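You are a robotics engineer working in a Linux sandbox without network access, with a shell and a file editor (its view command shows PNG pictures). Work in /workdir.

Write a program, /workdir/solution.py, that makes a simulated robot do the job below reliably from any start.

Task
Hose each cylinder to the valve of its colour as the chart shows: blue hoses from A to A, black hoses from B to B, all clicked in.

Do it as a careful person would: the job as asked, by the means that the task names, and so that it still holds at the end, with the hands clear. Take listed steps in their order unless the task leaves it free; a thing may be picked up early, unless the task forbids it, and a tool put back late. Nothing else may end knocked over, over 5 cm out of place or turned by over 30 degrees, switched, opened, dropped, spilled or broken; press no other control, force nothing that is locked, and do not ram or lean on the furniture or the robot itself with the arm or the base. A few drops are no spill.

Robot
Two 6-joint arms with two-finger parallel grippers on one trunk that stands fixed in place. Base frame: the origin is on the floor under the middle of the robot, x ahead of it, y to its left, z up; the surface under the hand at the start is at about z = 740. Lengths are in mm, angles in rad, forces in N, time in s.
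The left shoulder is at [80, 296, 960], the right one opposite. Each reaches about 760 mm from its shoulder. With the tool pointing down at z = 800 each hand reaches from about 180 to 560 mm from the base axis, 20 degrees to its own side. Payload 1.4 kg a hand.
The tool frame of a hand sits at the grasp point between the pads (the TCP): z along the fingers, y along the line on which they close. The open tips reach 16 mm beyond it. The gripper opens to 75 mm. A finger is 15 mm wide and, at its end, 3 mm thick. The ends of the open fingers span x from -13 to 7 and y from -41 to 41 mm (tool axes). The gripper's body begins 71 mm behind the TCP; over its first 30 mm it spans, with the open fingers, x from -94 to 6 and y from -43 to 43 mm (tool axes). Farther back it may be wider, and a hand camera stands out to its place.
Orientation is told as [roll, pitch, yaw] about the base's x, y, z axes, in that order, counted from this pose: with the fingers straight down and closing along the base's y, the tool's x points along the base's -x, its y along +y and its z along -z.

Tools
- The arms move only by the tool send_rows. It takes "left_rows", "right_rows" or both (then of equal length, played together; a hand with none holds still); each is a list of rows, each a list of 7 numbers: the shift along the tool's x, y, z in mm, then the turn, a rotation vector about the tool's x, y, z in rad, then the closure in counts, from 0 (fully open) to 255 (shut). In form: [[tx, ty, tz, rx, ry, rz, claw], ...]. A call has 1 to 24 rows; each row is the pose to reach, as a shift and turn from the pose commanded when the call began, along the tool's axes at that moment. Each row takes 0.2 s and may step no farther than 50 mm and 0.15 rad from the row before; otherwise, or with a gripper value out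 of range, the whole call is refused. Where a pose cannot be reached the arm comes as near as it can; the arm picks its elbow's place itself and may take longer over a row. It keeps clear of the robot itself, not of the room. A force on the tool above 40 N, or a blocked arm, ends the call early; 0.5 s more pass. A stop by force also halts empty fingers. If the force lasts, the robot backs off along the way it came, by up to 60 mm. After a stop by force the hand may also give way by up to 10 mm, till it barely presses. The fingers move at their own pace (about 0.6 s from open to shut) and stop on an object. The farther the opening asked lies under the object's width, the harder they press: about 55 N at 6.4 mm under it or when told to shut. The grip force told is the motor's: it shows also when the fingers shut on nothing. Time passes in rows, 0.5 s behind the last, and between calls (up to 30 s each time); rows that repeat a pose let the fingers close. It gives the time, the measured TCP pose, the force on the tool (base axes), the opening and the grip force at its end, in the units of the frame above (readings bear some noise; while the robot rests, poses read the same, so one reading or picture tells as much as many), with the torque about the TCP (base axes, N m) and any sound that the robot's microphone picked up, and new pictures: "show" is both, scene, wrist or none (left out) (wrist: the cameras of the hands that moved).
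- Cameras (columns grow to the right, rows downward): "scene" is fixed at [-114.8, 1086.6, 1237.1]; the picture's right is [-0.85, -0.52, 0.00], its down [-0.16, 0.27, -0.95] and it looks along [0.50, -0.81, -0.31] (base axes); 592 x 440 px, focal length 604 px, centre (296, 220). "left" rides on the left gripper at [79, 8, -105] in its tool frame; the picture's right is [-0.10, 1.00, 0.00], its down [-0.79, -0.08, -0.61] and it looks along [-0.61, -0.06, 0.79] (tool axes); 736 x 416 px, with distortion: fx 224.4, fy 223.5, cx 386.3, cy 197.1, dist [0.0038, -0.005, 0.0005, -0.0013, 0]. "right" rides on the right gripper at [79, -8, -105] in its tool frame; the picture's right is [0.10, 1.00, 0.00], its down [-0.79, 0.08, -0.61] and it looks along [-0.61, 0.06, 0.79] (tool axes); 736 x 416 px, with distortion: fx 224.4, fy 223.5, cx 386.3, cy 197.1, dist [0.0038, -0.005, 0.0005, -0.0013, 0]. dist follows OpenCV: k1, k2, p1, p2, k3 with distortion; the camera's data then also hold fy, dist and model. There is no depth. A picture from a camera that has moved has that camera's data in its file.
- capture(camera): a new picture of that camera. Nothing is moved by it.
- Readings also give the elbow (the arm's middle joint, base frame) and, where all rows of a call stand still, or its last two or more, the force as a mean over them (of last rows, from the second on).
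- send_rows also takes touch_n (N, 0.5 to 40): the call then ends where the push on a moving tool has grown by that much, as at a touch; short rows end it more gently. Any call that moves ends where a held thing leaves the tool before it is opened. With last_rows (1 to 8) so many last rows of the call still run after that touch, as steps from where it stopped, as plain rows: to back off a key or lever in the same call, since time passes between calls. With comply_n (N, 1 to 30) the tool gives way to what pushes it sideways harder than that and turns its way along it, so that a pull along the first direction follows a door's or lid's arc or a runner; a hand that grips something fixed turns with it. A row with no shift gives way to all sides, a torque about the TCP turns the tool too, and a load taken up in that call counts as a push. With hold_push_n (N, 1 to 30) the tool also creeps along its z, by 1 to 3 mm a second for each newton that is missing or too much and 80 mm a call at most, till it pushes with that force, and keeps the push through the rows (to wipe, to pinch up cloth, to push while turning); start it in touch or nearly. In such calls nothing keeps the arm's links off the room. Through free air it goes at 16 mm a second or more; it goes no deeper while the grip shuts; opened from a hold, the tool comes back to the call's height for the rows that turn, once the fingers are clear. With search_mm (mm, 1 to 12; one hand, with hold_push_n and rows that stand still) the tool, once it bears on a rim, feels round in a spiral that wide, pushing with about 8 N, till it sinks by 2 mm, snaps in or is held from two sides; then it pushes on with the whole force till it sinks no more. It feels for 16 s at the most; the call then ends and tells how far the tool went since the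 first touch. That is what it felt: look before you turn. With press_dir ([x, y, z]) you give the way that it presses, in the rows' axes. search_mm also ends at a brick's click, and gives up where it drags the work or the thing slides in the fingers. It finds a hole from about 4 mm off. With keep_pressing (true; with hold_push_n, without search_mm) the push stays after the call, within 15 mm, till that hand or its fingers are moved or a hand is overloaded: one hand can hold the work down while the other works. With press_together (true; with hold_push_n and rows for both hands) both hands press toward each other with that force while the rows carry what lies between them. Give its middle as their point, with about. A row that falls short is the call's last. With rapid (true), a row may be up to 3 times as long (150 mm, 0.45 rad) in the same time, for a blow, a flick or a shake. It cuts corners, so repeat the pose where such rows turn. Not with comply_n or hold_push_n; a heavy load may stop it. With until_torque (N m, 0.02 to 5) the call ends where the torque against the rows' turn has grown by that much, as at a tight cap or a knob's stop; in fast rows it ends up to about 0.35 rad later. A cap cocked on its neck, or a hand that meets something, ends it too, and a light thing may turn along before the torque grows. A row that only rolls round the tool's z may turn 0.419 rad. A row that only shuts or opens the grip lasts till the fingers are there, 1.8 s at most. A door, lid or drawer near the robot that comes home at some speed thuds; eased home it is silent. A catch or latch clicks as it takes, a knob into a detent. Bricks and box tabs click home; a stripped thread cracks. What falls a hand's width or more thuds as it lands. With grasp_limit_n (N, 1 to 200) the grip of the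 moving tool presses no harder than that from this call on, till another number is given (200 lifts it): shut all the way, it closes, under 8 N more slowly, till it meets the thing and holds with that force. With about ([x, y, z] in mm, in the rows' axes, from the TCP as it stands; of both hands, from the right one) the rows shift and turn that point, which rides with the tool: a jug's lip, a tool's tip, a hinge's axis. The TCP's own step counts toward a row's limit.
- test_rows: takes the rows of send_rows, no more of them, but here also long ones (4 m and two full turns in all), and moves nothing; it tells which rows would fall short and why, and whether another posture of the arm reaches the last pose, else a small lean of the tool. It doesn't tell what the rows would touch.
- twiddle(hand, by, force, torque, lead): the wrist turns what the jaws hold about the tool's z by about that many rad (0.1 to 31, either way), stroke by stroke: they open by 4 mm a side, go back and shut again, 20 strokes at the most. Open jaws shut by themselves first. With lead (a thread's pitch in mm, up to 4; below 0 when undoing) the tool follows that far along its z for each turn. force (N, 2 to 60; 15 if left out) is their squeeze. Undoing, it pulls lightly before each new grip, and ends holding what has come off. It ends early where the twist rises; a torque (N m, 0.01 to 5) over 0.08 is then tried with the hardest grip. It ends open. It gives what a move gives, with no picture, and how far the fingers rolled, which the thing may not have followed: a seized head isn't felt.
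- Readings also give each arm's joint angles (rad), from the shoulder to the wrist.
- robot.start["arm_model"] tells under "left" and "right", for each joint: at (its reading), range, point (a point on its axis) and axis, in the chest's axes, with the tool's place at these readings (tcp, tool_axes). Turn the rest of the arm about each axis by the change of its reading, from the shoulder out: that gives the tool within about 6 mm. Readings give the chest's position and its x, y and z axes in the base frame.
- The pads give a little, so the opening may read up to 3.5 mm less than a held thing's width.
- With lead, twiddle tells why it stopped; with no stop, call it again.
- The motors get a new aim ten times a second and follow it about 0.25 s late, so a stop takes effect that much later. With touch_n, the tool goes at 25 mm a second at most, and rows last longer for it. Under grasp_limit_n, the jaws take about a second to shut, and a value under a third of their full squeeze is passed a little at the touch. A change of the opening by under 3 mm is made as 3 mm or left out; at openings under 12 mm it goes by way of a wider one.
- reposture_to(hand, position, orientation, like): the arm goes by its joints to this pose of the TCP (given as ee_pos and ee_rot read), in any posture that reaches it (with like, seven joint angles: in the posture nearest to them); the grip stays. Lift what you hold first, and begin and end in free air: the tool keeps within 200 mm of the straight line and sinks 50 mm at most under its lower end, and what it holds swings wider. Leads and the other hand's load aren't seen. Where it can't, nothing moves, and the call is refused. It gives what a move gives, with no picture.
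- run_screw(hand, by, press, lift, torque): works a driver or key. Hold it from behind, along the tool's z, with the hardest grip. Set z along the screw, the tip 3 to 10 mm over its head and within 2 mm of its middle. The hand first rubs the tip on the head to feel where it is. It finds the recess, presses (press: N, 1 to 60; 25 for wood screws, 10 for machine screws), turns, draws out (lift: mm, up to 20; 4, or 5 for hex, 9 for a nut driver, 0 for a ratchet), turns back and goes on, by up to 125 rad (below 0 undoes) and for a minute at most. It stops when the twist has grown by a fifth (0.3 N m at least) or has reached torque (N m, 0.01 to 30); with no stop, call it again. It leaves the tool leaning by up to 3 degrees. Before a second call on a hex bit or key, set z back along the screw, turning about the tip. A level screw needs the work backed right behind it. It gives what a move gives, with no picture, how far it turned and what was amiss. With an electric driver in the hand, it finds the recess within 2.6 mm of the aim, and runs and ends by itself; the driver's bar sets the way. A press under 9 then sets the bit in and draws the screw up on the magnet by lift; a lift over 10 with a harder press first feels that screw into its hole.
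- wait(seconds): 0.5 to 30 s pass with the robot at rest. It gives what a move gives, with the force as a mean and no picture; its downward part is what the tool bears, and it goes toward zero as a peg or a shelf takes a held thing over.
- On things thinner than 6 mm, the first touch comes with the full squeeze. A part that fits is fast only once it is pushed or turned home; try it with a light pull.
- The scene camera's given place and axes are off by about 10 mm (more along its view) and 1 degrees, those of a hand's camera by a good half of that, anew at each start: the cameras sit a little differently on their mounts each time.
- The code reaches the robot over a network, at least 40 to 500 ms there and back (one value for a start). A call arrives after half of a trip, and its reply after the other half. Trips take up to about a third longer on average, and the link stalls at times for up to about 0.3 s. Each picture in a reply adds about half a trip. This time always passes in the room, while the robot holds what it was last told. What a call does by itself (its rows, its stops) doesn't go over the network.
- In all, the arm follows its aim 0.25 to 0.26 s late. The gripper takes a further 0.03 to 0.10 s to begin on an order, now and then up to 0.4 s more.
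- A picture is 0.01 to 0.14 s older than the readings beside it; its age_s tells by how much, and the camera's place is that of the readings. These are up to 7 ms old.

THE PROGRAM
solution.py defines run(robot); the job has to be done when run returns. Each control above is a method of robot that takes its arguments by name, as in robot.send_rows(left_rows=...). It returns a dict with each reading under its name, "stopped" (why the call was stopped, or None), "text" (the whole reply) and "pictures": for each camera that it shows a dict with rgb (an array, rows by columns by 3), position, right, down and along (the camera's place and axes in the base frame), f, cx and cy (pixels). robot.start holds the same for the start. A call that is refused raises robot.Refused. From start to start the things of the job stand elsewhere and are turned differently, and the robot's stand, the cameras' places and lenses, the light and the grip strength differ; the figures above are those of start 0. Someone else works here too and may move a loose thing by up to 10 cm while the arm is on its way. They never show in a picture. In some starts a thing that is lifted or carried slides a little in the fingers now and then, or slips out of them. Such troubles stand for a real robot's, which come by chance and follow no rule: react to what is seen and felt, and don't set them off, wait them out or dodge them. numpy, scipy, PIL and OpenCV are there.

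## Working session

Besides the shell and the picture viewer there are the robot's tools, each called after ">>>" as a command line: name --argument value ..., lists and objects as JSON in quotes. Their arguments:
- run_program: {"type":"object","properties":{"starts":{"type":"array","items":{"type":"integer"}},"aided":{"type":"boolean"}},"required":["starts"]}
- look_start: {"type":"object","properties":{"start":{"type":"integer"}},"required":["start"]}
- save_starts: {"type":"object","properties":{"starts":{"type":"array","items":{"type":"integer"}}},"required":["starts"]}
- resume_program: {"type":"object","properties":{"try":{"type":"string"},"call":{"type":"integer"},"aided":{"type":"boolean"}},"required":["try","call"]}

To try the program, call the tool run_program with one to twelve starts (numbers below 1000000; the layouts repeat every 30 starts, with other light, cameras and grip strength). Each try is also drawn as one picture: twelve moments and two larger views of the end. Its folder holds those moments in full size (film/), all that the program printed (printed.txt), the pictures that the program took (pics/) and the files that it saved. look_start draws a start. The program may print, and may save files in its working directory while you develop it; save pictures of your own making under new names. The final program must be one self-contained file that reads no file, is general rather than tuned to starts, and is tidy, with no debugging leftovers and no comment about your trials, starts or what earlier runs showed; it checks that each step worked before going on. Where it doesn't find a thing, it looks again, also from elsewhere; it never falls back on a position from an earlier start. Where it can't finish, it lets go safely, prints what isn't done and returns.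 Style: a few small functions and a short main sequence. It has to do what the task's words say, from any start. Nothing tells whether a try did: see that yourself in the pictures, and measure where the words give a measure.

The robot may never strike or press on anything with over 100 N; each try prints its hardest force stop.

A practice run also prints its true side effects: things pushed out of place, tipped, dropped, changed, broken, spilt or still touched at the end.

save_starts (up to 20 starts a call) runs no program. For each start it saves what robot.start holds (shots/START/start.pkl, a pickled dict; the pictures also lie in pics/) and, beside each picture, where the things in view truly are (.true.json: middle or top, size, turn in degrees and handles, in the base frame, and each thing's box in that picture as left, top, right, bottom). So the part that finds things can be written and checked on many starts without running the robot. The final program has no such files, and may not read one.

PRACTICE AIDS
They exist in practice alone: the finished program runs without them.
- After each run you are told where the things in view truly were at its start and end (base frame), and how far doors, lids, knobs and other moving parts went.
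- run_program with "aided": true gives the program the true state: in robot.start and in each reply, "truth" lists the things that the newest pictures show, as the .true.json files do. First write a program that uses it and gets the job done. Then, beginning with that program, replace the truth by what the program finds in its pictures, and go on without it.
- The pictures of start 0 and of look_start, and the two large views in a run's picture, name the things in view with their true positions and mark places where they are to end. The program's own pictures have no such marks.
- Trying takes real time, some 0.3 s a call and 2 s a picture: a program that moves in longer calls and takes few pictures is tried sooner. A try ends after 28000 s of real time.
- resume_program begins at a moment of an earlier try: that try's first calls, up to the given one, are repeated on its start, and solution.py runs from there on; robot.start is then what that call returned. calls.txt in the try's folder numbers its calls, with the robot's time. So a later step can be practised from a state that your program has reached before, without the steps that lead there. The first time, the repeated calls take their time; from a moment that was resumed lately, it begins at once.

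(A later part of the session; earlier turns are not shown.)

View /workdir/v/m.png

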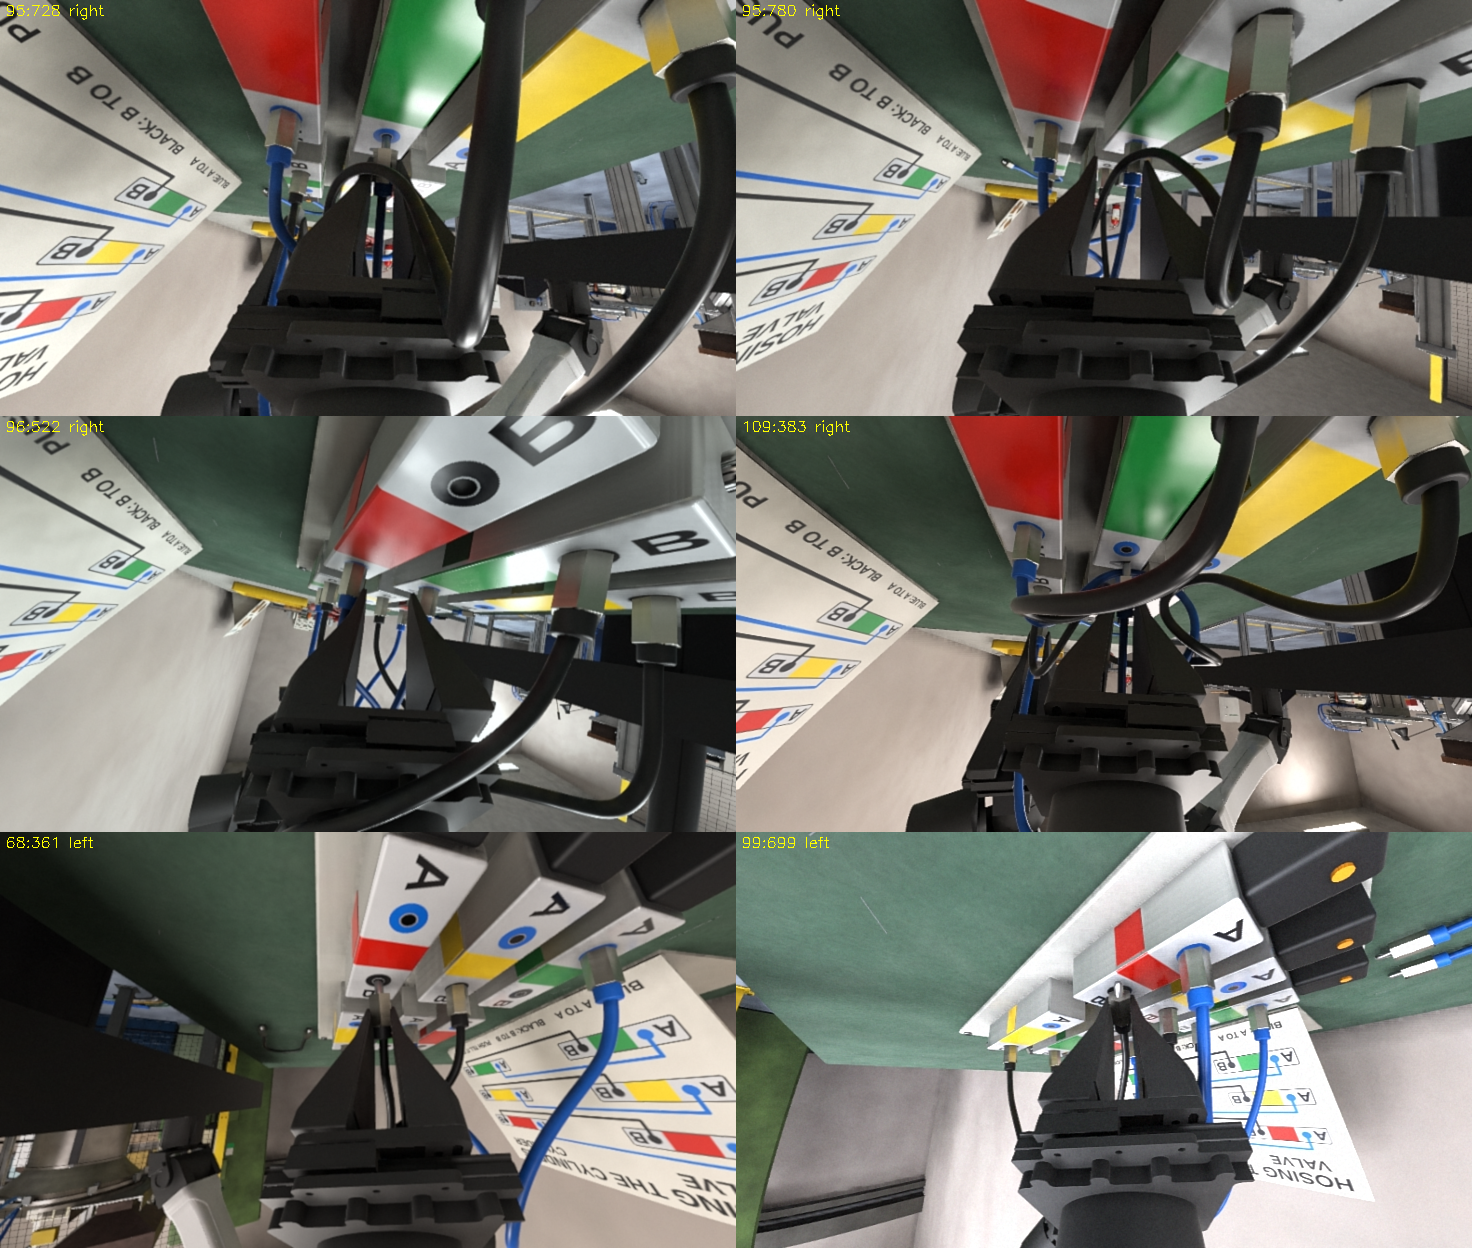

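```bash
cd /workdir/dev; wc -l a_geom.py b_kin.py c_arm.py d_plate.py e_plugs.py f_fetch.py g_take.py h_insert.py i_main.py x_help.py; cat all.sh; cat a_geom.py b_kin.py c_arm.py
```

```text
  146 a_geom.py
   38 b_kin.py
  192 c_arm.py
  203 d_plate.py
  126 e_plugs.py
  194 f_fetch.py
   85 g_take.py
  231 h_insert.py
   66 i_main.py
   12 x_help.py
 1293 total
#!/bin/bash
cd /workdir/dev; ./build.sh a_geom.py b_kin.py c_arm.py d_plate.py e_plugs.py f_fetch.py g_take.py h_insert.py i_main.py x_help.py "$@"
from itertools import permutations

import cv2
import numpy as np
from scipy.spatial.transform import Rotation

UP = np.array([0.0, 0.0, 1.0])
DOWN = np.diag([-1.0, 1.0, -1.0, 1.0])


# ---------------------------------------------------------------- geometry

def unit(v):
    v = np.asarray(v, float)
    return v / np.maximum(np.linalg.norm(v, axis=-1, keepdims=True), 1e-9)


def norm(v):
    return np.linalg.norm(v, axis=-1)


def wrap(angle):
    return (angle + np.pi) % (2 * np.pi) - np.pi


def pose(R=np.eye(3), p=(0, 0, 0)):
    """Homogeneous transform(s) from rotation matrices and positions."""
    R, p = np.asarray(R, float), np.asarray(p, float)
    T = np.zeros(np.broadcast_shapes(R.shape[:-2], p.shape[:-1]) + (4, 4))
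    T[..., :3, :3], T[..., :3, 3], T[..., 3, 3] = R, p, 1
    return T


def shift(*p):
    return pose(p=p if len(p) == 3 else p[0])


def turn(axis, angle):
    """Rotation(s) about the x, y or z axis (0, 1, 2)."""
    angle = np.asarray(angle, float)
    T = pose(p=np.zeros(angle.shape + (3,)))
    i, j = (axis + 1) % 3, (axis + 2) % 3
    T[..., i, i] = T[..., j, j] = np.cos(angle)
    T[..., j, i], T[..., i, j] = np.sin(angle), -np.sin(angle)
    return T


def twist(v):
    """Transform from a shift v[:3] and a rotation vector v[3:]."""
    return pose(cv2.Rodrigues(np.array(v[3:6], float))[0], v[:3])


def untwist(T):
    return np.r_[T[:3, 3], Rotation.from_matrix(T[:3, :3]).as_rotvec()]


def inv(T):
    return np.linalg.inv(T)


def apply(T, points):
    return np.asarray(points, float) @ np.swapaxes(T[..., :3, :3], -1, -2) + (
        T[..., None, :3, 3] if T.ndim > 2 else T[:3, 3])


def aim(p, yaw=0.0, lean=0.0):
    """Tool at p, its camera behind it as seen along yaw, the fingers leaning forward by lean."""
    return shift(p) @ turn(2, yaw) @ turn(1, -np.asarray(lean)) @ DOWN


def between(A, B, step=40.0, angle=0.12):
    """Poses on the straight way from A (left out) to B."""
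    d = untwist(inv(A) @ B)
    n = int(max(norm(d[:3]) / step, norm(d[3:]) / angle)) + 1
    return [A @ twist(d * k / n) for k in range(1, n + 1)]


def choices(*values):
    """All combinations of the values, as one array for each."""
    return [g.ravel() for g in np.meshgrid(*values)]


def fit(residual, x, rounds=6, soft=2.0, eps=1e-4):
    """Robust Gauss-Newton; the residuals are in standard deviations."""
    x = np.array(x, float)
    for _ in range(rounds):
        r = residual(x)
        J = np.stack([(residual(x + eps * e) - r) / eps for e in np.eye(len(x))], 1)
        w = np.ones(len(r))
        for _ in range(4):
            d = np.linalg.lstsq(J * w[:, None], -r * w, rcond=None)[0]
            w = (1 + ((r + J @ d) / soft) ** 2) ** -0.5
        x += d
        if np.abs(J @ d).max() < 0.02:
            break
    return x


class View:
    """A picture and the pose T of its camera."""

    def __init__(self, picture, T):
        self.rgb, self.T = picture["rgb"].astype(np.float32), T
        self.K = np.array([[picture["f"], 0, picture["cx"] - 0.5],
                           [0, picture.get("fy", picture["f"]), picture["cy"] - 0.5], [0, 0, 1]])
        self.dist = np.array(picture.get("dist", np.zeros(5)), float)
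        self.size = np.array(self.rgb.shape[1::-1])

    def pixel(self, c):
        """Pixels of points given in the camera's axes."""
        x, y = np.moveaxis(c[..., :2] / np.maximum(c[..., 2:], 1e-3), -1, 0)
        r2 = np.minimum(x * x + y * y, 5.0)
        k1, k2, p1, p2, k3 = self.dist
        g = 1 + r2 * (k1 + r2 * (k2 + r2 * k3))
        u = x * g + 2 * p1 * x * y + p2 * (r2 + 2 * x * x)
        v = y * g + 2 * p2 * x * y + p1 * (r2 + 2 * y * y)
        return np.stack([u, v], -1) * np.diag(self.K)[:2] + self.K[:2, 2]

    def project(self, points, T=None):
        return self.pixel(apply(inv(self.T if T is None else T), points))

    def inside(self, px, rim=0):
        return ((px >= rim) & (px <= self.size - 1 - rim)).all(-1)

    def rays(self, px):
        n = cv2.undistortPoints(np.array(px, float).reshape(-1, 1, 2), self.K, self.dist)[:, 0]
        return unit(np.c_[n, np.ones(len(n))] @ self.T[:3, :3].T)

    def hit(self, px, z):
        d = self.rays(px)
        return self.T[:3, 3] + d * (z - self.T[2, 3]) / d[:, 2:]

    def sample(self, points, image=None):
        return sample(self.rgb if image is None else image, self.project(points))


def blur(image, sigma):
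    return cv2.GaussianBlur(image, (0, 0), sigma)


def sample(image, px):
    """Bilinear values of an image at an array of pixels; zero outside it."""
    flat = np.clip(px, -9, 9999).reshape(-1, 2).astype(np.float32)
    grid = np.resize(flat, (-(-len(flat) // 1024), 1024, 2))
    out = cv2.remap(image, grid, None, cv2.INTER_LINEAR).reshape((-1,) + image.shape[2:])
    return out[:len(flat)].reshape(px.shape[:-1] + image.shape[2:])


# ---------------------------------------------------------------- kinematics

SHOULDER_OUT, UPPER_ARM, FOREARM, WRIST = 20.0, 264.0, 252.24, 74.0
FLANGE = shift(-44.0, 0, -166.3) @ DOWN
LIMITS = np.array([[-2.5, 2.5], [-1.53, 2.05], [-1.5, 1.24], [-2.86, 0.2], [-1.53, 1.53], [-2.05, 2.05]])


def frames(base, q):
    """Frames at the shoulder, the elbow, the two wrist joints and the tool."""
    q = np.moveaxis(np.asarray(q, float), -1, 0)
    shoulder = shift(base) @ turn(2, q[0]) @ shift(SHOULDER_OUT, 0, 0) @ turn(1, q[1])
    elbow = shoulder @ shift(0, 0, UPPER_ARM) @ turn(1, q[2])
    wrist = elbow @ shift(FOREARM, 0, 0) @ turn(1, q[3])
    hand = wrist @ shift(0, 0, -WRIST) @ turn(0, q[4]) @ turn(2, q[5])
    return shoulder, elbow, wrist, hand, hand @ FLANGE


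def joints(base, T):
    """Joint angles for tool pose(s); the farther out of reach, the more the elbow comes out beyond its limit."""
    hand = shift(-base) @ T @ inv(FLANGE)
    heading = np.arctan2(hand[..., 1, 3], hand[..., 0, 3])
    M = turn(2, -heading) @ hand
    pitch = np.arctan2(M[..., 0, 2], M[..., 2, 2])
    r = M[..., 0, 3] - SHOULDER_OUT + WRIST * np.sin(pitch)
    z = M[..., 2, 3] + WRIST * np.cos(pitch)
    stretch = (r * r + z * z - UPPER_ARM ** 2 - FOREARM ** 2) / (2 * UPPER_ARM * FOREARM)
    bend = np.arccos(np.clip(stretch, -1, 1))
    lift = np.arctan2(r, z) - np.arctan2(FOREARM * np.sin(bend), UPPER_ARM + FOREARM * np.cos(bend))
    elbow = bend - np.pi / 2
    return np.stack([heading, lift, elbow - 2 * np.maximum(stretch - 1, 0), pitch - lift - elbow,
                     -np.arcsin(np.clip(M[..., 1, 2], -1, 1)), np.arctan2(M[..., 1, 0], M[..., 1, 1])], -1)


def slack(q):
    """How far the joint nearest to a limit is from it."""
    return np.minimum(q - LIMITS[:, 0], LIMITS[:, 1] - q).min(-1)


# Balls (x, y, z, radius) that cover an arm, in the frames of the elbow, the wrist and the tool.
ELBOW_BALLS = np.array([[115, 0, 0, 48], [185, 0, 0, 48]])
WRIST_BALLS = np.array([[0, 0, 0, 48], [0, 0, -70, 35], [36, 0, -70, 35], [73, 0, -70, 35]])
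TOOL_BALLS = np.array([[-44, 0, -166, 35], [-44, 0, -120, 38], [-75, 30, -85, 20], [-75, -30, -85, 20],
                       [-15, 30, -85, 20], [-15, -30, -85, 20], [-85, 40, -62, 8], [-85, -40, -62, 8],
                       [-20, 0, -35, 26], [0, 0, 0, 14], [45, 0, -122, 10], [90, 0, -116, 18]])
RADII = np.r_[ELBOW_BALLS, WRIST_BALLS, TOOL_BALLS][:, 3]
TRUNK = np.array([[[-500, -500, 800], [155, 500, 910]], [[20, 250, 900], [125, 345, 1010]], [[20, -345, 900], [125, -250, 1010]]])


class Mishap(Exception):
    """A step did not work."""


class Arm:
    """One arm; poses are true ones, as far as the calibration knows them."""

    def __init__(self, robot, side):
        self.robot, self.side, self.other = robot, side, None
        self.sign = 1 if side == "left" else -1
        self.base = np.array(robot.start["arm_model"][side]["point"][0]) * [1, 1, 0] + robot.start["chest position"]
        self.error = np.zeros(12)  # six joint offsets, then the camera's shift and turn on its mount
        self.claw, self.grip, self.middle = 0, None, 0.0
        self.note(robot.start)
        self.command = self.read
        picture = robot.start["pictures"][side]
        axes = Rotation.from_matrix(np.transpose([picture[k] for k in ("right", "down", "along")]))
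        self.mount = inv(self.read) @ pose(axes.as_matrix(), picture["position"])

    def note(self, reply):
        self.reply = reply
        axes = Rotation.from_euler("xyz", reply[self.side + "_ee_rot"]).as_matrix()
        self.read = pose(axes, reply[self.side + "_ee_pos"]) @ DOWN
        self.q = joints(self.base, self.read)
        self.width = reply[self.side + "_grip_width"]
        self.force = np.array(reply[self.side + "_wrist_force"])

    def tool_at(self, q, error=None):
        error = self.error if error is None else error
        return frames(self.base, q + error[:6])[-1]

    def eye(self, error=None):
        """The camera's pose in the tool frame."""
        return twist((self.error if error is None else error)[6:]) @ self.mount

    @property
    def tool(self):
        return self.tool_at(self.q)

    def joints_for(self, T):
        return joints(self.base, T) - self.error[:6]

    def as_read(self, T):
        return frames(self.base, np.clip(self.joints_for(T), *LIMITS.T))[-1]

    def heading(self, p):
        return np.arctan2(p[1] - self.base[1], p[0] - self.base[0])

    def balls(self, T):
        elbow, wrist = frames(self.base, np.clip(joints(self.base, T), *LIMITS.T))[1:3]
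        return np.concatenate([apply(elbow, ELBOW_BALLS[:, :3]), apply(wrist, WRIST_BALLS[:, :3]), apply(T, TOOL_BALLS[:, :3])], -2)

    def room(self, T, boxes=(), other=None):
        """Millimetres left at pose(s) T to the other arm, the trunk and the boxes; a joint limit counts alike."""
        mine, theirs = self.balls(T), self.other.balls(self.other.tool if other is None else other)
        gaps = [(norm(mine[..., None, :] - theirs) - RADII).min(-1)]
        gaps += [norm(mine - np.clip(mine, *box)) for box in (*TRUNK, *boxes)]
        return np.minimum((np.min(gaps, 0) - RADII).min(-1), 200 * slack(self.joints_for(T)))

    def view(self):
        return View(self.robot.capture(camera=self.side)["pictures"][self.side], self.tool @ self.eye())

    def find_middle(self, views):
        """Where along the tool's y the camera sees the middle between the open fingers, dark in all its pictures."""
        still = np.log(np.percentile([view.rgb.max(-1) for view in views], 85, 0) + 5).astype(np.float32)
        y, z = np.meshgrid(np.arange(36, 52, 0.25), np.arange(-4, 12))
        left, right = (np.diff(sample(still, views[0].project(np.dstack([0 * y + 7, s * y, z]), self.eye()))).argmax(1)
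                       for s in (1, -1))
        self.middle = np.clip(np.mean(left - right) / 8, -2.5, 2.5)

    def line(self, *goals, step=40.0, angle=0.12):
        poses = [self.command]
        for T in goals:
            poses += between(poses[-1], self.as_read(T), step, angle)
        return poses[1:] + poses[-1:]

    def move(self, *goals, step=40.0):
        """Straight moves through the goals."""
        drive({self: self.line(*goals, step=step)})

    def arc(self, stops):
        """Poses through the stops along which all joints turn evenly."""
        q = np.clip(self.joints_for(np.array(stops)), *LIMITS.T)
        return self.tool_at(np.concatenate([np.linspace(a, b, int(abs(b - a).max() * 150) + 2) for a, b in zip(q, q[1:])]))

    def travel(self, goal, boxes, step=35.0):
        """Goes to a far pose, over the top where the direct way has too little room."""
        start, best = self.tool, None
        enough = min(25, *self.room(np.array([start, goal]), boxes) - 3)
        for a, b in ((0, 0), (50, 0), (0, 50), (50, 50), (110, 50), (50, 110), (110, 110), (170, 110), (110, 170)):
            path = self.arc([start, shift(0, 0, a) @ start, shift(0, 0, b) @ goal, goal])
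            room = min(self.room(path[::4], boxes).min(), enough)
            if best is None or room > best[0]:
                best = room, path
        if best[0] < enough: dbg('TIGHT travel', self.side, best[0], enough)
        poses = [self.command]
        for T in self.as_read(best[1]):
            d = untwist(inv(poses[-1]) @ T)
            if norm(d[:3]) > step or norm(d[3:]) > step / 300:
                poses.append(T)
        drive({self: poses[1:] + [self.as_read(goal)] * 2})

    def best_of(self, poses, cost, boxes, least=10):
        """Index of the cheapest pose that has room, or None; each row of poses has to have room as a whole."""
        room = self.room(poses, boxes).reshape(len(poses), -1).min(1)
        cost = np.where(room > least, cost - np.minimum(room, least + 25), np.inf)
        return cost.argmin() if np.isfinite(cost.min()) else None

    def near(self, T, boxes, least=15):
        """The pose nearest to T that has room."""
        x, y, z, lean, roll = choices(*[(0, -30, 30, -60, 60, -100, 100)] * 2, (0, -25, 25, -50, 50), (0, -0.2, 0.2), (0, -0.2, 0.2))
        poses = shift(np.c_[x, y, z]) @ T @ turn(1, lean) @ turn(0, roll)
        best = self.best_of(poses, 2 * norm(np.c_[x, y, z, 200 * lean, 250 * roll]), boxes, least)
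        if best is None:
            raise Mishap("the " + self.side + " hand has no room where it has to go")
        return poses[best]

    def settle(self, goal, within=0.7, tries=4):
        """Takes out what the soft joints leave between the goal and the tool."""
        for _ in range(tries):
            miss = untwist(inv(self.tool) @ goal)
            if norm(miss[:3]) < within and norm(miss[3:]) < 0.02:
                break
            target = self.command @ twist(miss)
            drive({self: [target] * 2})

    def creep(self, goal):
        """Goes in short steps; where something holds the hand back, it gives way again. Tells whether it got there."""
        steps = len(between(self.command, self.as_read(goal), 13, 0.13))
        way = np.linspace(joints(self.base, self.command), joints(self.base, self.as_read(goal)), steps + 1)
        poses = frames(self.base, way)[-1]
        lags = [] #dbg
        for last, T in zip(poses, poses[1:]):
            drive({self: [T]})
            lags.append(round(norm((self.read - T)[:3, 3]))) #dbg
            if norm((self.read - T)[:3, 3]) > 14:
                drive({self: [last]})
                dbg('  held', self.side, lags)
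                return False
        if max(lags) > 9: dbg('  crept', self.side, lags)
        return True

    def open(self, width):
        self.claw = int(np.clip(round(255 * (1 - width / 75)), 0, 255))
        drive({self: [self.command] * 2})


def drive(plan):
    """Plays each arm's poses, as the readings count them."""
    plan = {arm: [T for A, B in zip([arm.command, *poses], poses) for T in between(A, B, 48, 0.145)]
            for arm, poses in plan.items()}
    length, robot = max(map(len, plan.values())), next(iter(plan)).robot
    for start in range(0, length, 24):
        part = {arm: [poses[k * len(poses) // length] for k in range(start, min(start + 24, length))]
                for arm, poses in plan.items()}
        rows = {arm.side + "_rows": [[*map(float, untwist(inv(arm.command) @ T)), arm.claw] for T in poses]
                for arm, poses in part.items()}
        try:
            reply = robot.send_rows(**rows)
        except robot.Refused as refusal:
            raise Mishap("a move was refused: " + str(refusal))
        cut = reply["stopped"] or "out of reach" in reply["text"]
        for arm, poses in part.items():
            arm.note(reply)
            arm.other.note(reply)
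            arm.command = arm.read if cut else poses[-1]
        for arm in (arm, arm.other):
            if arm.grip and arm.width < 9:
                arm.grip = None
                raise Mishap("a plug slipped out of the " + arm.side + " hand")
        if reply["stopped"]:
            raise Mishap("a move was stopped: " + reply["stopped"])
        if cut:
            return


def make_arms(robot):
    left, right = Arm(robot, "left"), Arm(robot, "right")
    left.other, right.other = right, left
    return left, right
```

```bash
cd /workdir/dev; cat h_insert.py i_main.py x_help.py x_lim.py
```

```text
# ---------------------------------------------------------------- plugging in

STIFFNESS = np.array([80, 80, 80, 10, 10, 10]) * 1000.0  # of the joints, N mm per rad


def slid(view, plug):
    """How far a held plug is out along its axis, told by the step from bright metal to the dark collar."""
    along, across = choices(np.arange(-12, 12.1, 0.25), (-2, -1, 0, 1, 2))
    side = unit(np.cross(plug[:3, 0], plug[:3, 3] - view.T[:3, 3]))
    points = apply(plug, np.outer(along + HEXAGON, [1, 0, 0])) + np.outer(across, side) + 6 * np.cross(plug[:3, 0], side)
    red = np.log(view.sample(points)[:, 0].reshape(5, -1).mean(0) + 20)
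    return np.convolve(red, [1] * 8 + [0] + [-1] * 8, "valid").argmax() * 0.25 - 10


def at_port(port, yaw):
    return shift(PORTS[port]) @ turn(2, yaw)


def holding_at(grip, tilt, offset):
    """The tool's pose (port frame) that has the plug's tip at an offset, the plug tilted with its top forward."""
    T = aim([0, 0, 0], 0, grip.slant - tilt)
    return shift(offset - (T @ grip.plug)[..., :3, 3]) @ T


class Plugging:
    """An arm that brings its plug to a port; offsets count from the port, with x pointing away from the hand."""

    def __init__(self, arm, plate, port, yaw, lean):
        self.arm, self.port, self.on_plate, self.tilt = arm, port, at_port(port, yaw), arm.grip.slant - lean
        self.frame, self.upright, self.clicked = plate.T @ self.on_plate, 0.025, False

    @property
    def plug(self):
        return self.arm.tool @ self.arm.grip.plug

    @property
    def tip(self):
        return (inv(self.frame) @ self.plug)[:3, 3]

    def pose(self, tilt, offset):
        return self.frame @ holding_at(self.arm.grip, tilt, offset)

    def aims(self, tilt, offset, force=(0, 0, 0)):
        """What the soft joints have to be told so that they hold this pose while the tip exerts this force."""
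        q = self.arm.joints_for(self.pose(tilt, offset))
        work = (self.arm.tool_at(q + 1e-4 * np.eye(7, 6)) @ self.arm.grip.plug)[:, :3, 3] @ self.frame[:3, :3] @ force
        return q + (work[:6] - work[6]) / 1e-4 / STIFFNESS

    def play(self, aims):
        drive({self.arm: list(frames(self.arm.base, np.array(aims))[-1])})
        self.clicked |= "snap" in self.arm.reply["text"]

    def ease(self, goal, rows=3, shake=0):
        """Goes to these aims, then shakes the friction out of the joints."""
        start = joints(self.arm.base, self.arm.command)
        rows = max(rows, int(norm(goal - start) / 0.08) + 1)
        dither = np.linspace(0.010, 0.003, shake) * (-1) ** np.arange(shake)
        self.play([*np.linspace(start, goal, rows + 1)[1:], *(goal + dither[:, None]), goal])

    def look(self):
        """Corrects where the port is taken to be, and the plug in the fingers."""
        view = self.arm.view()
        self.arm.grip.plug = self.arm.grip.plug @ shift(slid(view, self.plug), 0, 0)
        T = self.on_plate @ inv(self.frame) @ view.T
        for reach in (8.0, 3.0):
            ports, pixels = trace_ports(view, T, reach, half_hidden=self.port)
            if len(ports):
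                T = camera_from_ports(view, T, ports, pixels, 2, 0.015)
        self.frame = view.T @ inv(T) @ self.on_plate
        self.ports=ports; keep('hover', side=self.arm.side, frame=self.frame, T=view.T, plug=self.plug) #dbg

    def seat(self, aside):
        """Sets the tilted nipple down beyond the hole and draws it back till it drops in; tells whether it did."""
        self.ease(self.aims(self.tilt, [12, aside, 10]))
        self.look()
        if self.port not in self.ports: dbg('PORT NOT SEEN', self.arm.side, self.ports)
        self.ease(self.aims(self.tilt, [12, aside, 2]))
        self.ease(self.aims(self.tilt, [12, aside, 0], -4 * UP))
        self.look()
        top, landed, pull, stalls = self.tip[2], self.plug[2, 3], 3.0, 0
        log = [str(self.tip.round(1))] #dbg
        for _ in range(14):
            last = self.tip
            way = unit([-max(last[0], 3), 1.5 * (aside - last[1]), 0])
            self.ease(self.aims(self.tilt, last + 1.5 * way, pull * way - 4 * UP), 1)
            self.look()
            moved = norm((self.tip - last)[:2])
            log.append('%.1f:%s%s' % (pull, self.tip.round(1), '' if self.port in self.ports else '?')) #dbg
            stalls = stalls + 1 if moved < 0.5 and self.tip[0] < 5 else 0
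            pull += 0.5 * (moved < 1.5)
            if stalls and self.tip[2] < top - 0.8 or stalls > 1 and pull > 4.2 or pull > 6 or self.tip[0] < -7.5:
                break
        self.ease(self.aims(self.upright, self.tip - 2 * UP, -8 * UP), 5, 4)
        dbg('drag', self.arm.side, round(np.degrees(self.arm.grip.slant)), len(self.ports), *log, 'upright %.1f' % (landed - self.plug[2, 3]))
        return self.plug[2, 3] < landed - 1.8

    def find_hole(self):
        for aside in (0, 0, 1.2, -1.2):
            if self.seat(aside):
                return True
            self.lift()
        return False

    def snap(self):
        """Pushes the seated plug; it latches only when quite upright, so the tilt follows the way that it sinks."""
        depths, step = {}, 0
        while len(depths) < 4 and not self.clicked:
            tilt = self.upright + 0.06 * step
            if depths:
                self.ease(self.aims(tilt, self.tip - UP, -8 * UP), 2, 2)
            tip = self.tip
            self.play([self.aims(tilt, tip - 2 * UP, -push * UP) for push in (12, 16, 19, 22, 24, 26, 21, 15, 8)])
            dbg('pulse', self.arm.side, round(np.degrees(tilt), 1), tip.round(1), self.tip.round(1), self.arm.force, self.clicked)
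            depths[step] = self.tip[2]
            best = min(depths, key=depths.get)
            step = min((s for s in range(-4, 5) if s not in depths), key=lambda s: abs(s - best))
        self.upright += 0.06 * min(depths, key=depths.get, default=0)
        return self.clicked

    def push_home(self, rounds):
        """Tells whether the seated plug clicked in; between the rounds it is lifted out and seated anew."""
        for k in range(rounds):
            if k:
                self.lift()
            if (k == 0 or self.find_hole()) and self.snap():
                break
        return self.clicked

    def unload(self):
        self.ease(self.aims(self.arm.grip.slant - np.arccos(-self.arm.tool[2, 2]), self.tip + 3 * UP))

    def lift(self):
        self.unload()
        self.ease(self.aims(0.1, self.tip * [1, 1, 0] + 16 * UP), 3, 2)


def stances(arm, plate, port, hoses):
    """Yaws and leans for a hand at a port, and what speaks against each: alone, and with each of the hoses in place."""
    swerve, lean = choices(np.radians(np.arange(-50, 51, 5)), np.radians([36, 40, 43]))
    yaw, tilt = swerve - arm.sign * np.pi / 2, TAKE_SLANT - lean
    grip = Grip(arm, inv(grasp(np.eye(4), TAKE_SLANT, TAKE_DEPTH)), 0)
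    ways = [holding_at(grip, 0 * tilt - 0.03, [0, 0, -10])]
    ways += [holding_at(grip, tilt * (1 - z / 155), [x, 0, z]) for x in (12, -20) for z in (0, 35, 70, 105, 155)]
    poses = at_port(port, yaw)[:, None] @ np.stack(ways, 1)
    balls = apply(poses, TOOL_BALLS[:, :3])

    def overlap(balls, radii, points, margin):
        """The deepest overlap, squared; high points of a hose give way easily and count less."""
        gaps = norm(balls[..., None, :] - points) - np.reshape(radii, (-1, 1))
        return (np.maximum(margin - gaps, 0) ** 2 * (50 / np.maximum(points[:, 2], 50)) ** 1.5).reshape(len(yaw), -1).max(1)
    blocks = np.array([[x, y, -17.0 - 8 * (y < -145)] for x in (-56, 0, 56) for y in range(-185, 180, 10)])
    room = arm.room(plate.T @ poses[:, :6], plate.solid[2:], shift(0, -arm.sign * 2000, 0))
    alone = (overlap(balls[:, 0, -1:], 18, blocks, 20) + np.maximum(40 - room[:, :2].min(1), 0) ** 2
             + 2 * np.maximum(5 - room.min(1), 0) + 30 * swerve ** 2 + 1000 * (tilt.max() - tilt))
    return np.c_[yaw, lean], alone, {hose: overlap(balls, TOOL_BALLS[:, 3], arch(hose), 18) for hose in hoses}


def plan(plate, hoses):
    """Orders the hoses, each with a stance for both hands, so that the hands keep clear of those plugged before."""
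    ends = {port: stances(arm, plate, port, hoses) for hose in hoses for arm, port in zip(plate.arms, hose)}

    def best(port, before):
        stance, alone, with_hose = ends[port]
        cost = alone + sum(with_hose[hose] for hose in before)
        return cost.min(), *stance[cost.argmin()]

    def steps(order):
        return np.array([[best(port, order[:k]) for port in hose] for k, hose in enumerate(order)])
    order = min(permutations(hoses), key=lambda order: steps(order)[..., 0].sum())
    dbg('plan', *['%s %s' % (h, [[int(c), round(np.degrees(y)), round(np.degrees(t))] for c, y, t in x]) for h, x in zip(order, steps(order))])
    return list(zip(order, steps(order)[..., 1:]))


def raised(T, z):
    return shift(max(0, z - T[2, 3]) * UP) @ T


def withdraw(arm, plate, hoses):
    """Takes a hand up out of these hoses; one that is caught on an upper corner of the gripper is shed sideways."""
    start, top = arm.tool, plate.place[2] + 160
    if not arm.grip:
        start = start @ shift(-94, 0, -85) @ turn(1, 0.13) @ shift(94, 0, 85)
    if not hoses:
        return arm.move(start, raised(start, top), step=20)
    corners = apply(inv(plate.T) @ start, [[-94, 43, -80], [-94, -43, -80]])
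    gaps = norm(corners[:, None] - np.concatenate([arch(hose) for hose in hoses])).min(1)
    for away in np.sign(gaps[0] - gaps[1]) * np.array([0, 50, -50, 85, -85]):
        aside = start @ shift(-44, away, 0) @ turn(2, away / 120) @ shift(44, 0, 0)
        dbg('withdraw', arm.side, away, gaps.round()) if away else None
        if arm.creep(aside) and arm.creep(raised(aside, top)):
            return
        if away: arm.other.view(); arm.view() #dbg
        arm.creep(aside)
    raise Mishap("the " + arm.side + " hand is caught in a hose")


def plug_in(plate, hose, stances):
    """Brings both held plugs to their ports; none is pushed home before both sit in their holes."""
    ends = [Plugging(arm, plate, port, *stance) for arm, port, stance in zip(plate.arms, hose, stances)]
    first, second = sorted(ends, key=lambda end: end.arm.grip.plug[2, 3])
    height, before = 155 if plate.hoses else 50, list(plate.hoses)
    front = [shift(0, end.arm.sign * 15, 0) @ raised(end.arm.tool, plate.place[2] + height + 20) for end in ends]
    over = [end.pose(0, [12, 0, height]) for end in ends]

    def go(*goals):
        for poses in goals:
            drive({end.arm: end.arm.line(T, step=25, angle=0.08) for end, T in zip(ends, poses)})
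    go(front, over, [end.pose(end.tilt, [12, 0, 14]) for end in ends])
    keep('over', st=state(plate)) #dbg
    failed = next((end for end in (first, second) if not end.find_hole()), None)
    if failed or not first.push_home(2):
        for end in ends:
            end.lift()
        for end in ends:
            withdraw(end.arm, plate, before)
        go(front)
        let_go((failed or first).arm)
        raise Mishap("a plug did not go into its port")
    plate.hoses.append(hose)
    first.unload()
    second.push_home(5)
    second.unload()
    for arm in plate.arms:
        arm.grip = None
        arm.open(28)
    keep('open', st=state(plate)) #dbg
    for arm in plate.arms[::1 if PORT_IS_A[hose[0]] else -1]:
        withdraw(arm, plate, before)
    return second.clicked


# ---------------------------------------------------------------- the job

def attempt(step, *arguments):
    """Runs a step that may fail."""
    try:
        return step(*arguments)
    except Mishap as mishap:
        pass  # print
        dbg('MISHAP', mishap)
        return mishap


def rise(arm, plate):
    """Lifts a hand clear of the hoses; it keeps a plug that it holds well, and nothing else."""
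    if not arm.grip and arm.claw > 200:
        arm.open(25)
    z = plate.place[2] + (250 if arm.grip and arm.tool[0, 3] > plate.place[0] - 80 else 170)
    if arm.tool[2, 3] < z - 30:
        arm.move(arm.near(raised(arm.tool, z), plate.solid, 0), step=25)


def regrip(holder, plate, colour, misses):
    """Gets the free plug into the other hand; where that keeps failing, the hose is laid down to be picked anew."""
    park(holder.other, plate)
    if misses > 2:
        return put_down(holder, plate)
    take(holder.other, plate, colour, stand(holder, plate))


def connect(plate, hose, stances):
    """Fits one hose, going on from whatever the hands hold after a mishap; tells whether it clicked in."""
    colour, tried, misses, outcome = "blue" if PORT_IS_A[hose[0]] else "black", [], 0, None
    for _ in range(24):
        holders = [arm for arm in plate.arms if arm.grip]
        misses = misses + 1 if len(holders) == 1 else 0
        keep('step', st=state(plate)); dbg('STEP', hose, colour, [a.side for a in holders]) #dbg
        if len(holders) == 2:
            outcome = attempt(plug_in, plate, hose, stances)
        elif holders:
            outcome = attempt(regrip, holders[0], plate, colour, misses)
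        else:
            outcome = attempt(fetch, plate, colour, tried)
        for arm in plate.arms if outcome is not None else ():
            if hose in plate.hoses:
                arm.grip = None
            attempt(rise, arm, plate)
        if hose in plate.hoses:
            return outcome is True
        if robot_time() > TLIMIT: raise TimeoutError #dbg
    for arm in plate.arms:
        if arm.grip:
            attempt(put_down if not arm.other.grip else lambda arm, _: let_go(arm), arm, plate)
    return False


def run(robot):
    plate = learn_plate(make_arms(robot))
    keep('cal', st=state(plate)); dbg('plate', plate.place, plate.rms, len(plate.sightings), [round(float(a.middle),1) for a in plate.arms]) #dbg
    for hose, stances in plan(plate, plate.wanted()):
        ok = connect(plate, hose, stances)
        dbg('DONE', hose, ok)
        if robot_time() > TLIMIT - 60: break #dbg
    for arm in plate.arms:
        park(arm, plate)


def state(plate):
    return dict(place=plate.place.copy(),err=[a.error.copy() for a in plate.arms],mount=[a.mount for a in plate.arms],q=[a.q for a in plate.arms],w=[a.width for a in plate.arms],cmd=[a.command for a in plate.arms],
      grip=[a.grip and dict(vars(a.grip)) for a in plate.arms],hoses=list(plate.hoses),middle=[a.middle for a in plate.arms],colours=np.nanmedian(plate.colours,0))
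def things(robot,name): return [t for t in robot.truth or [] if t['name']==name]
def tell(robot,col):
    if robot.truth: dbg('   T',*[(np.array(t['centre'],int).tolist(),t.get('tilt')) for t in robot.truth if t['name']==col+' hose plug' and t['centre'][2]>748])
def look(plate,arm,col,tag=''):
    keep('look',st=state(plate),side=arm.side,what=tag); v=arm.view(); dbg('look',tag,arm.side,arm.tool[:3,3].round(1),arm.width); tell(arm.robot,col); return v
TLIMIT=1e9
def robot_time(): return REC[0].t
TLIMIT=1500
```

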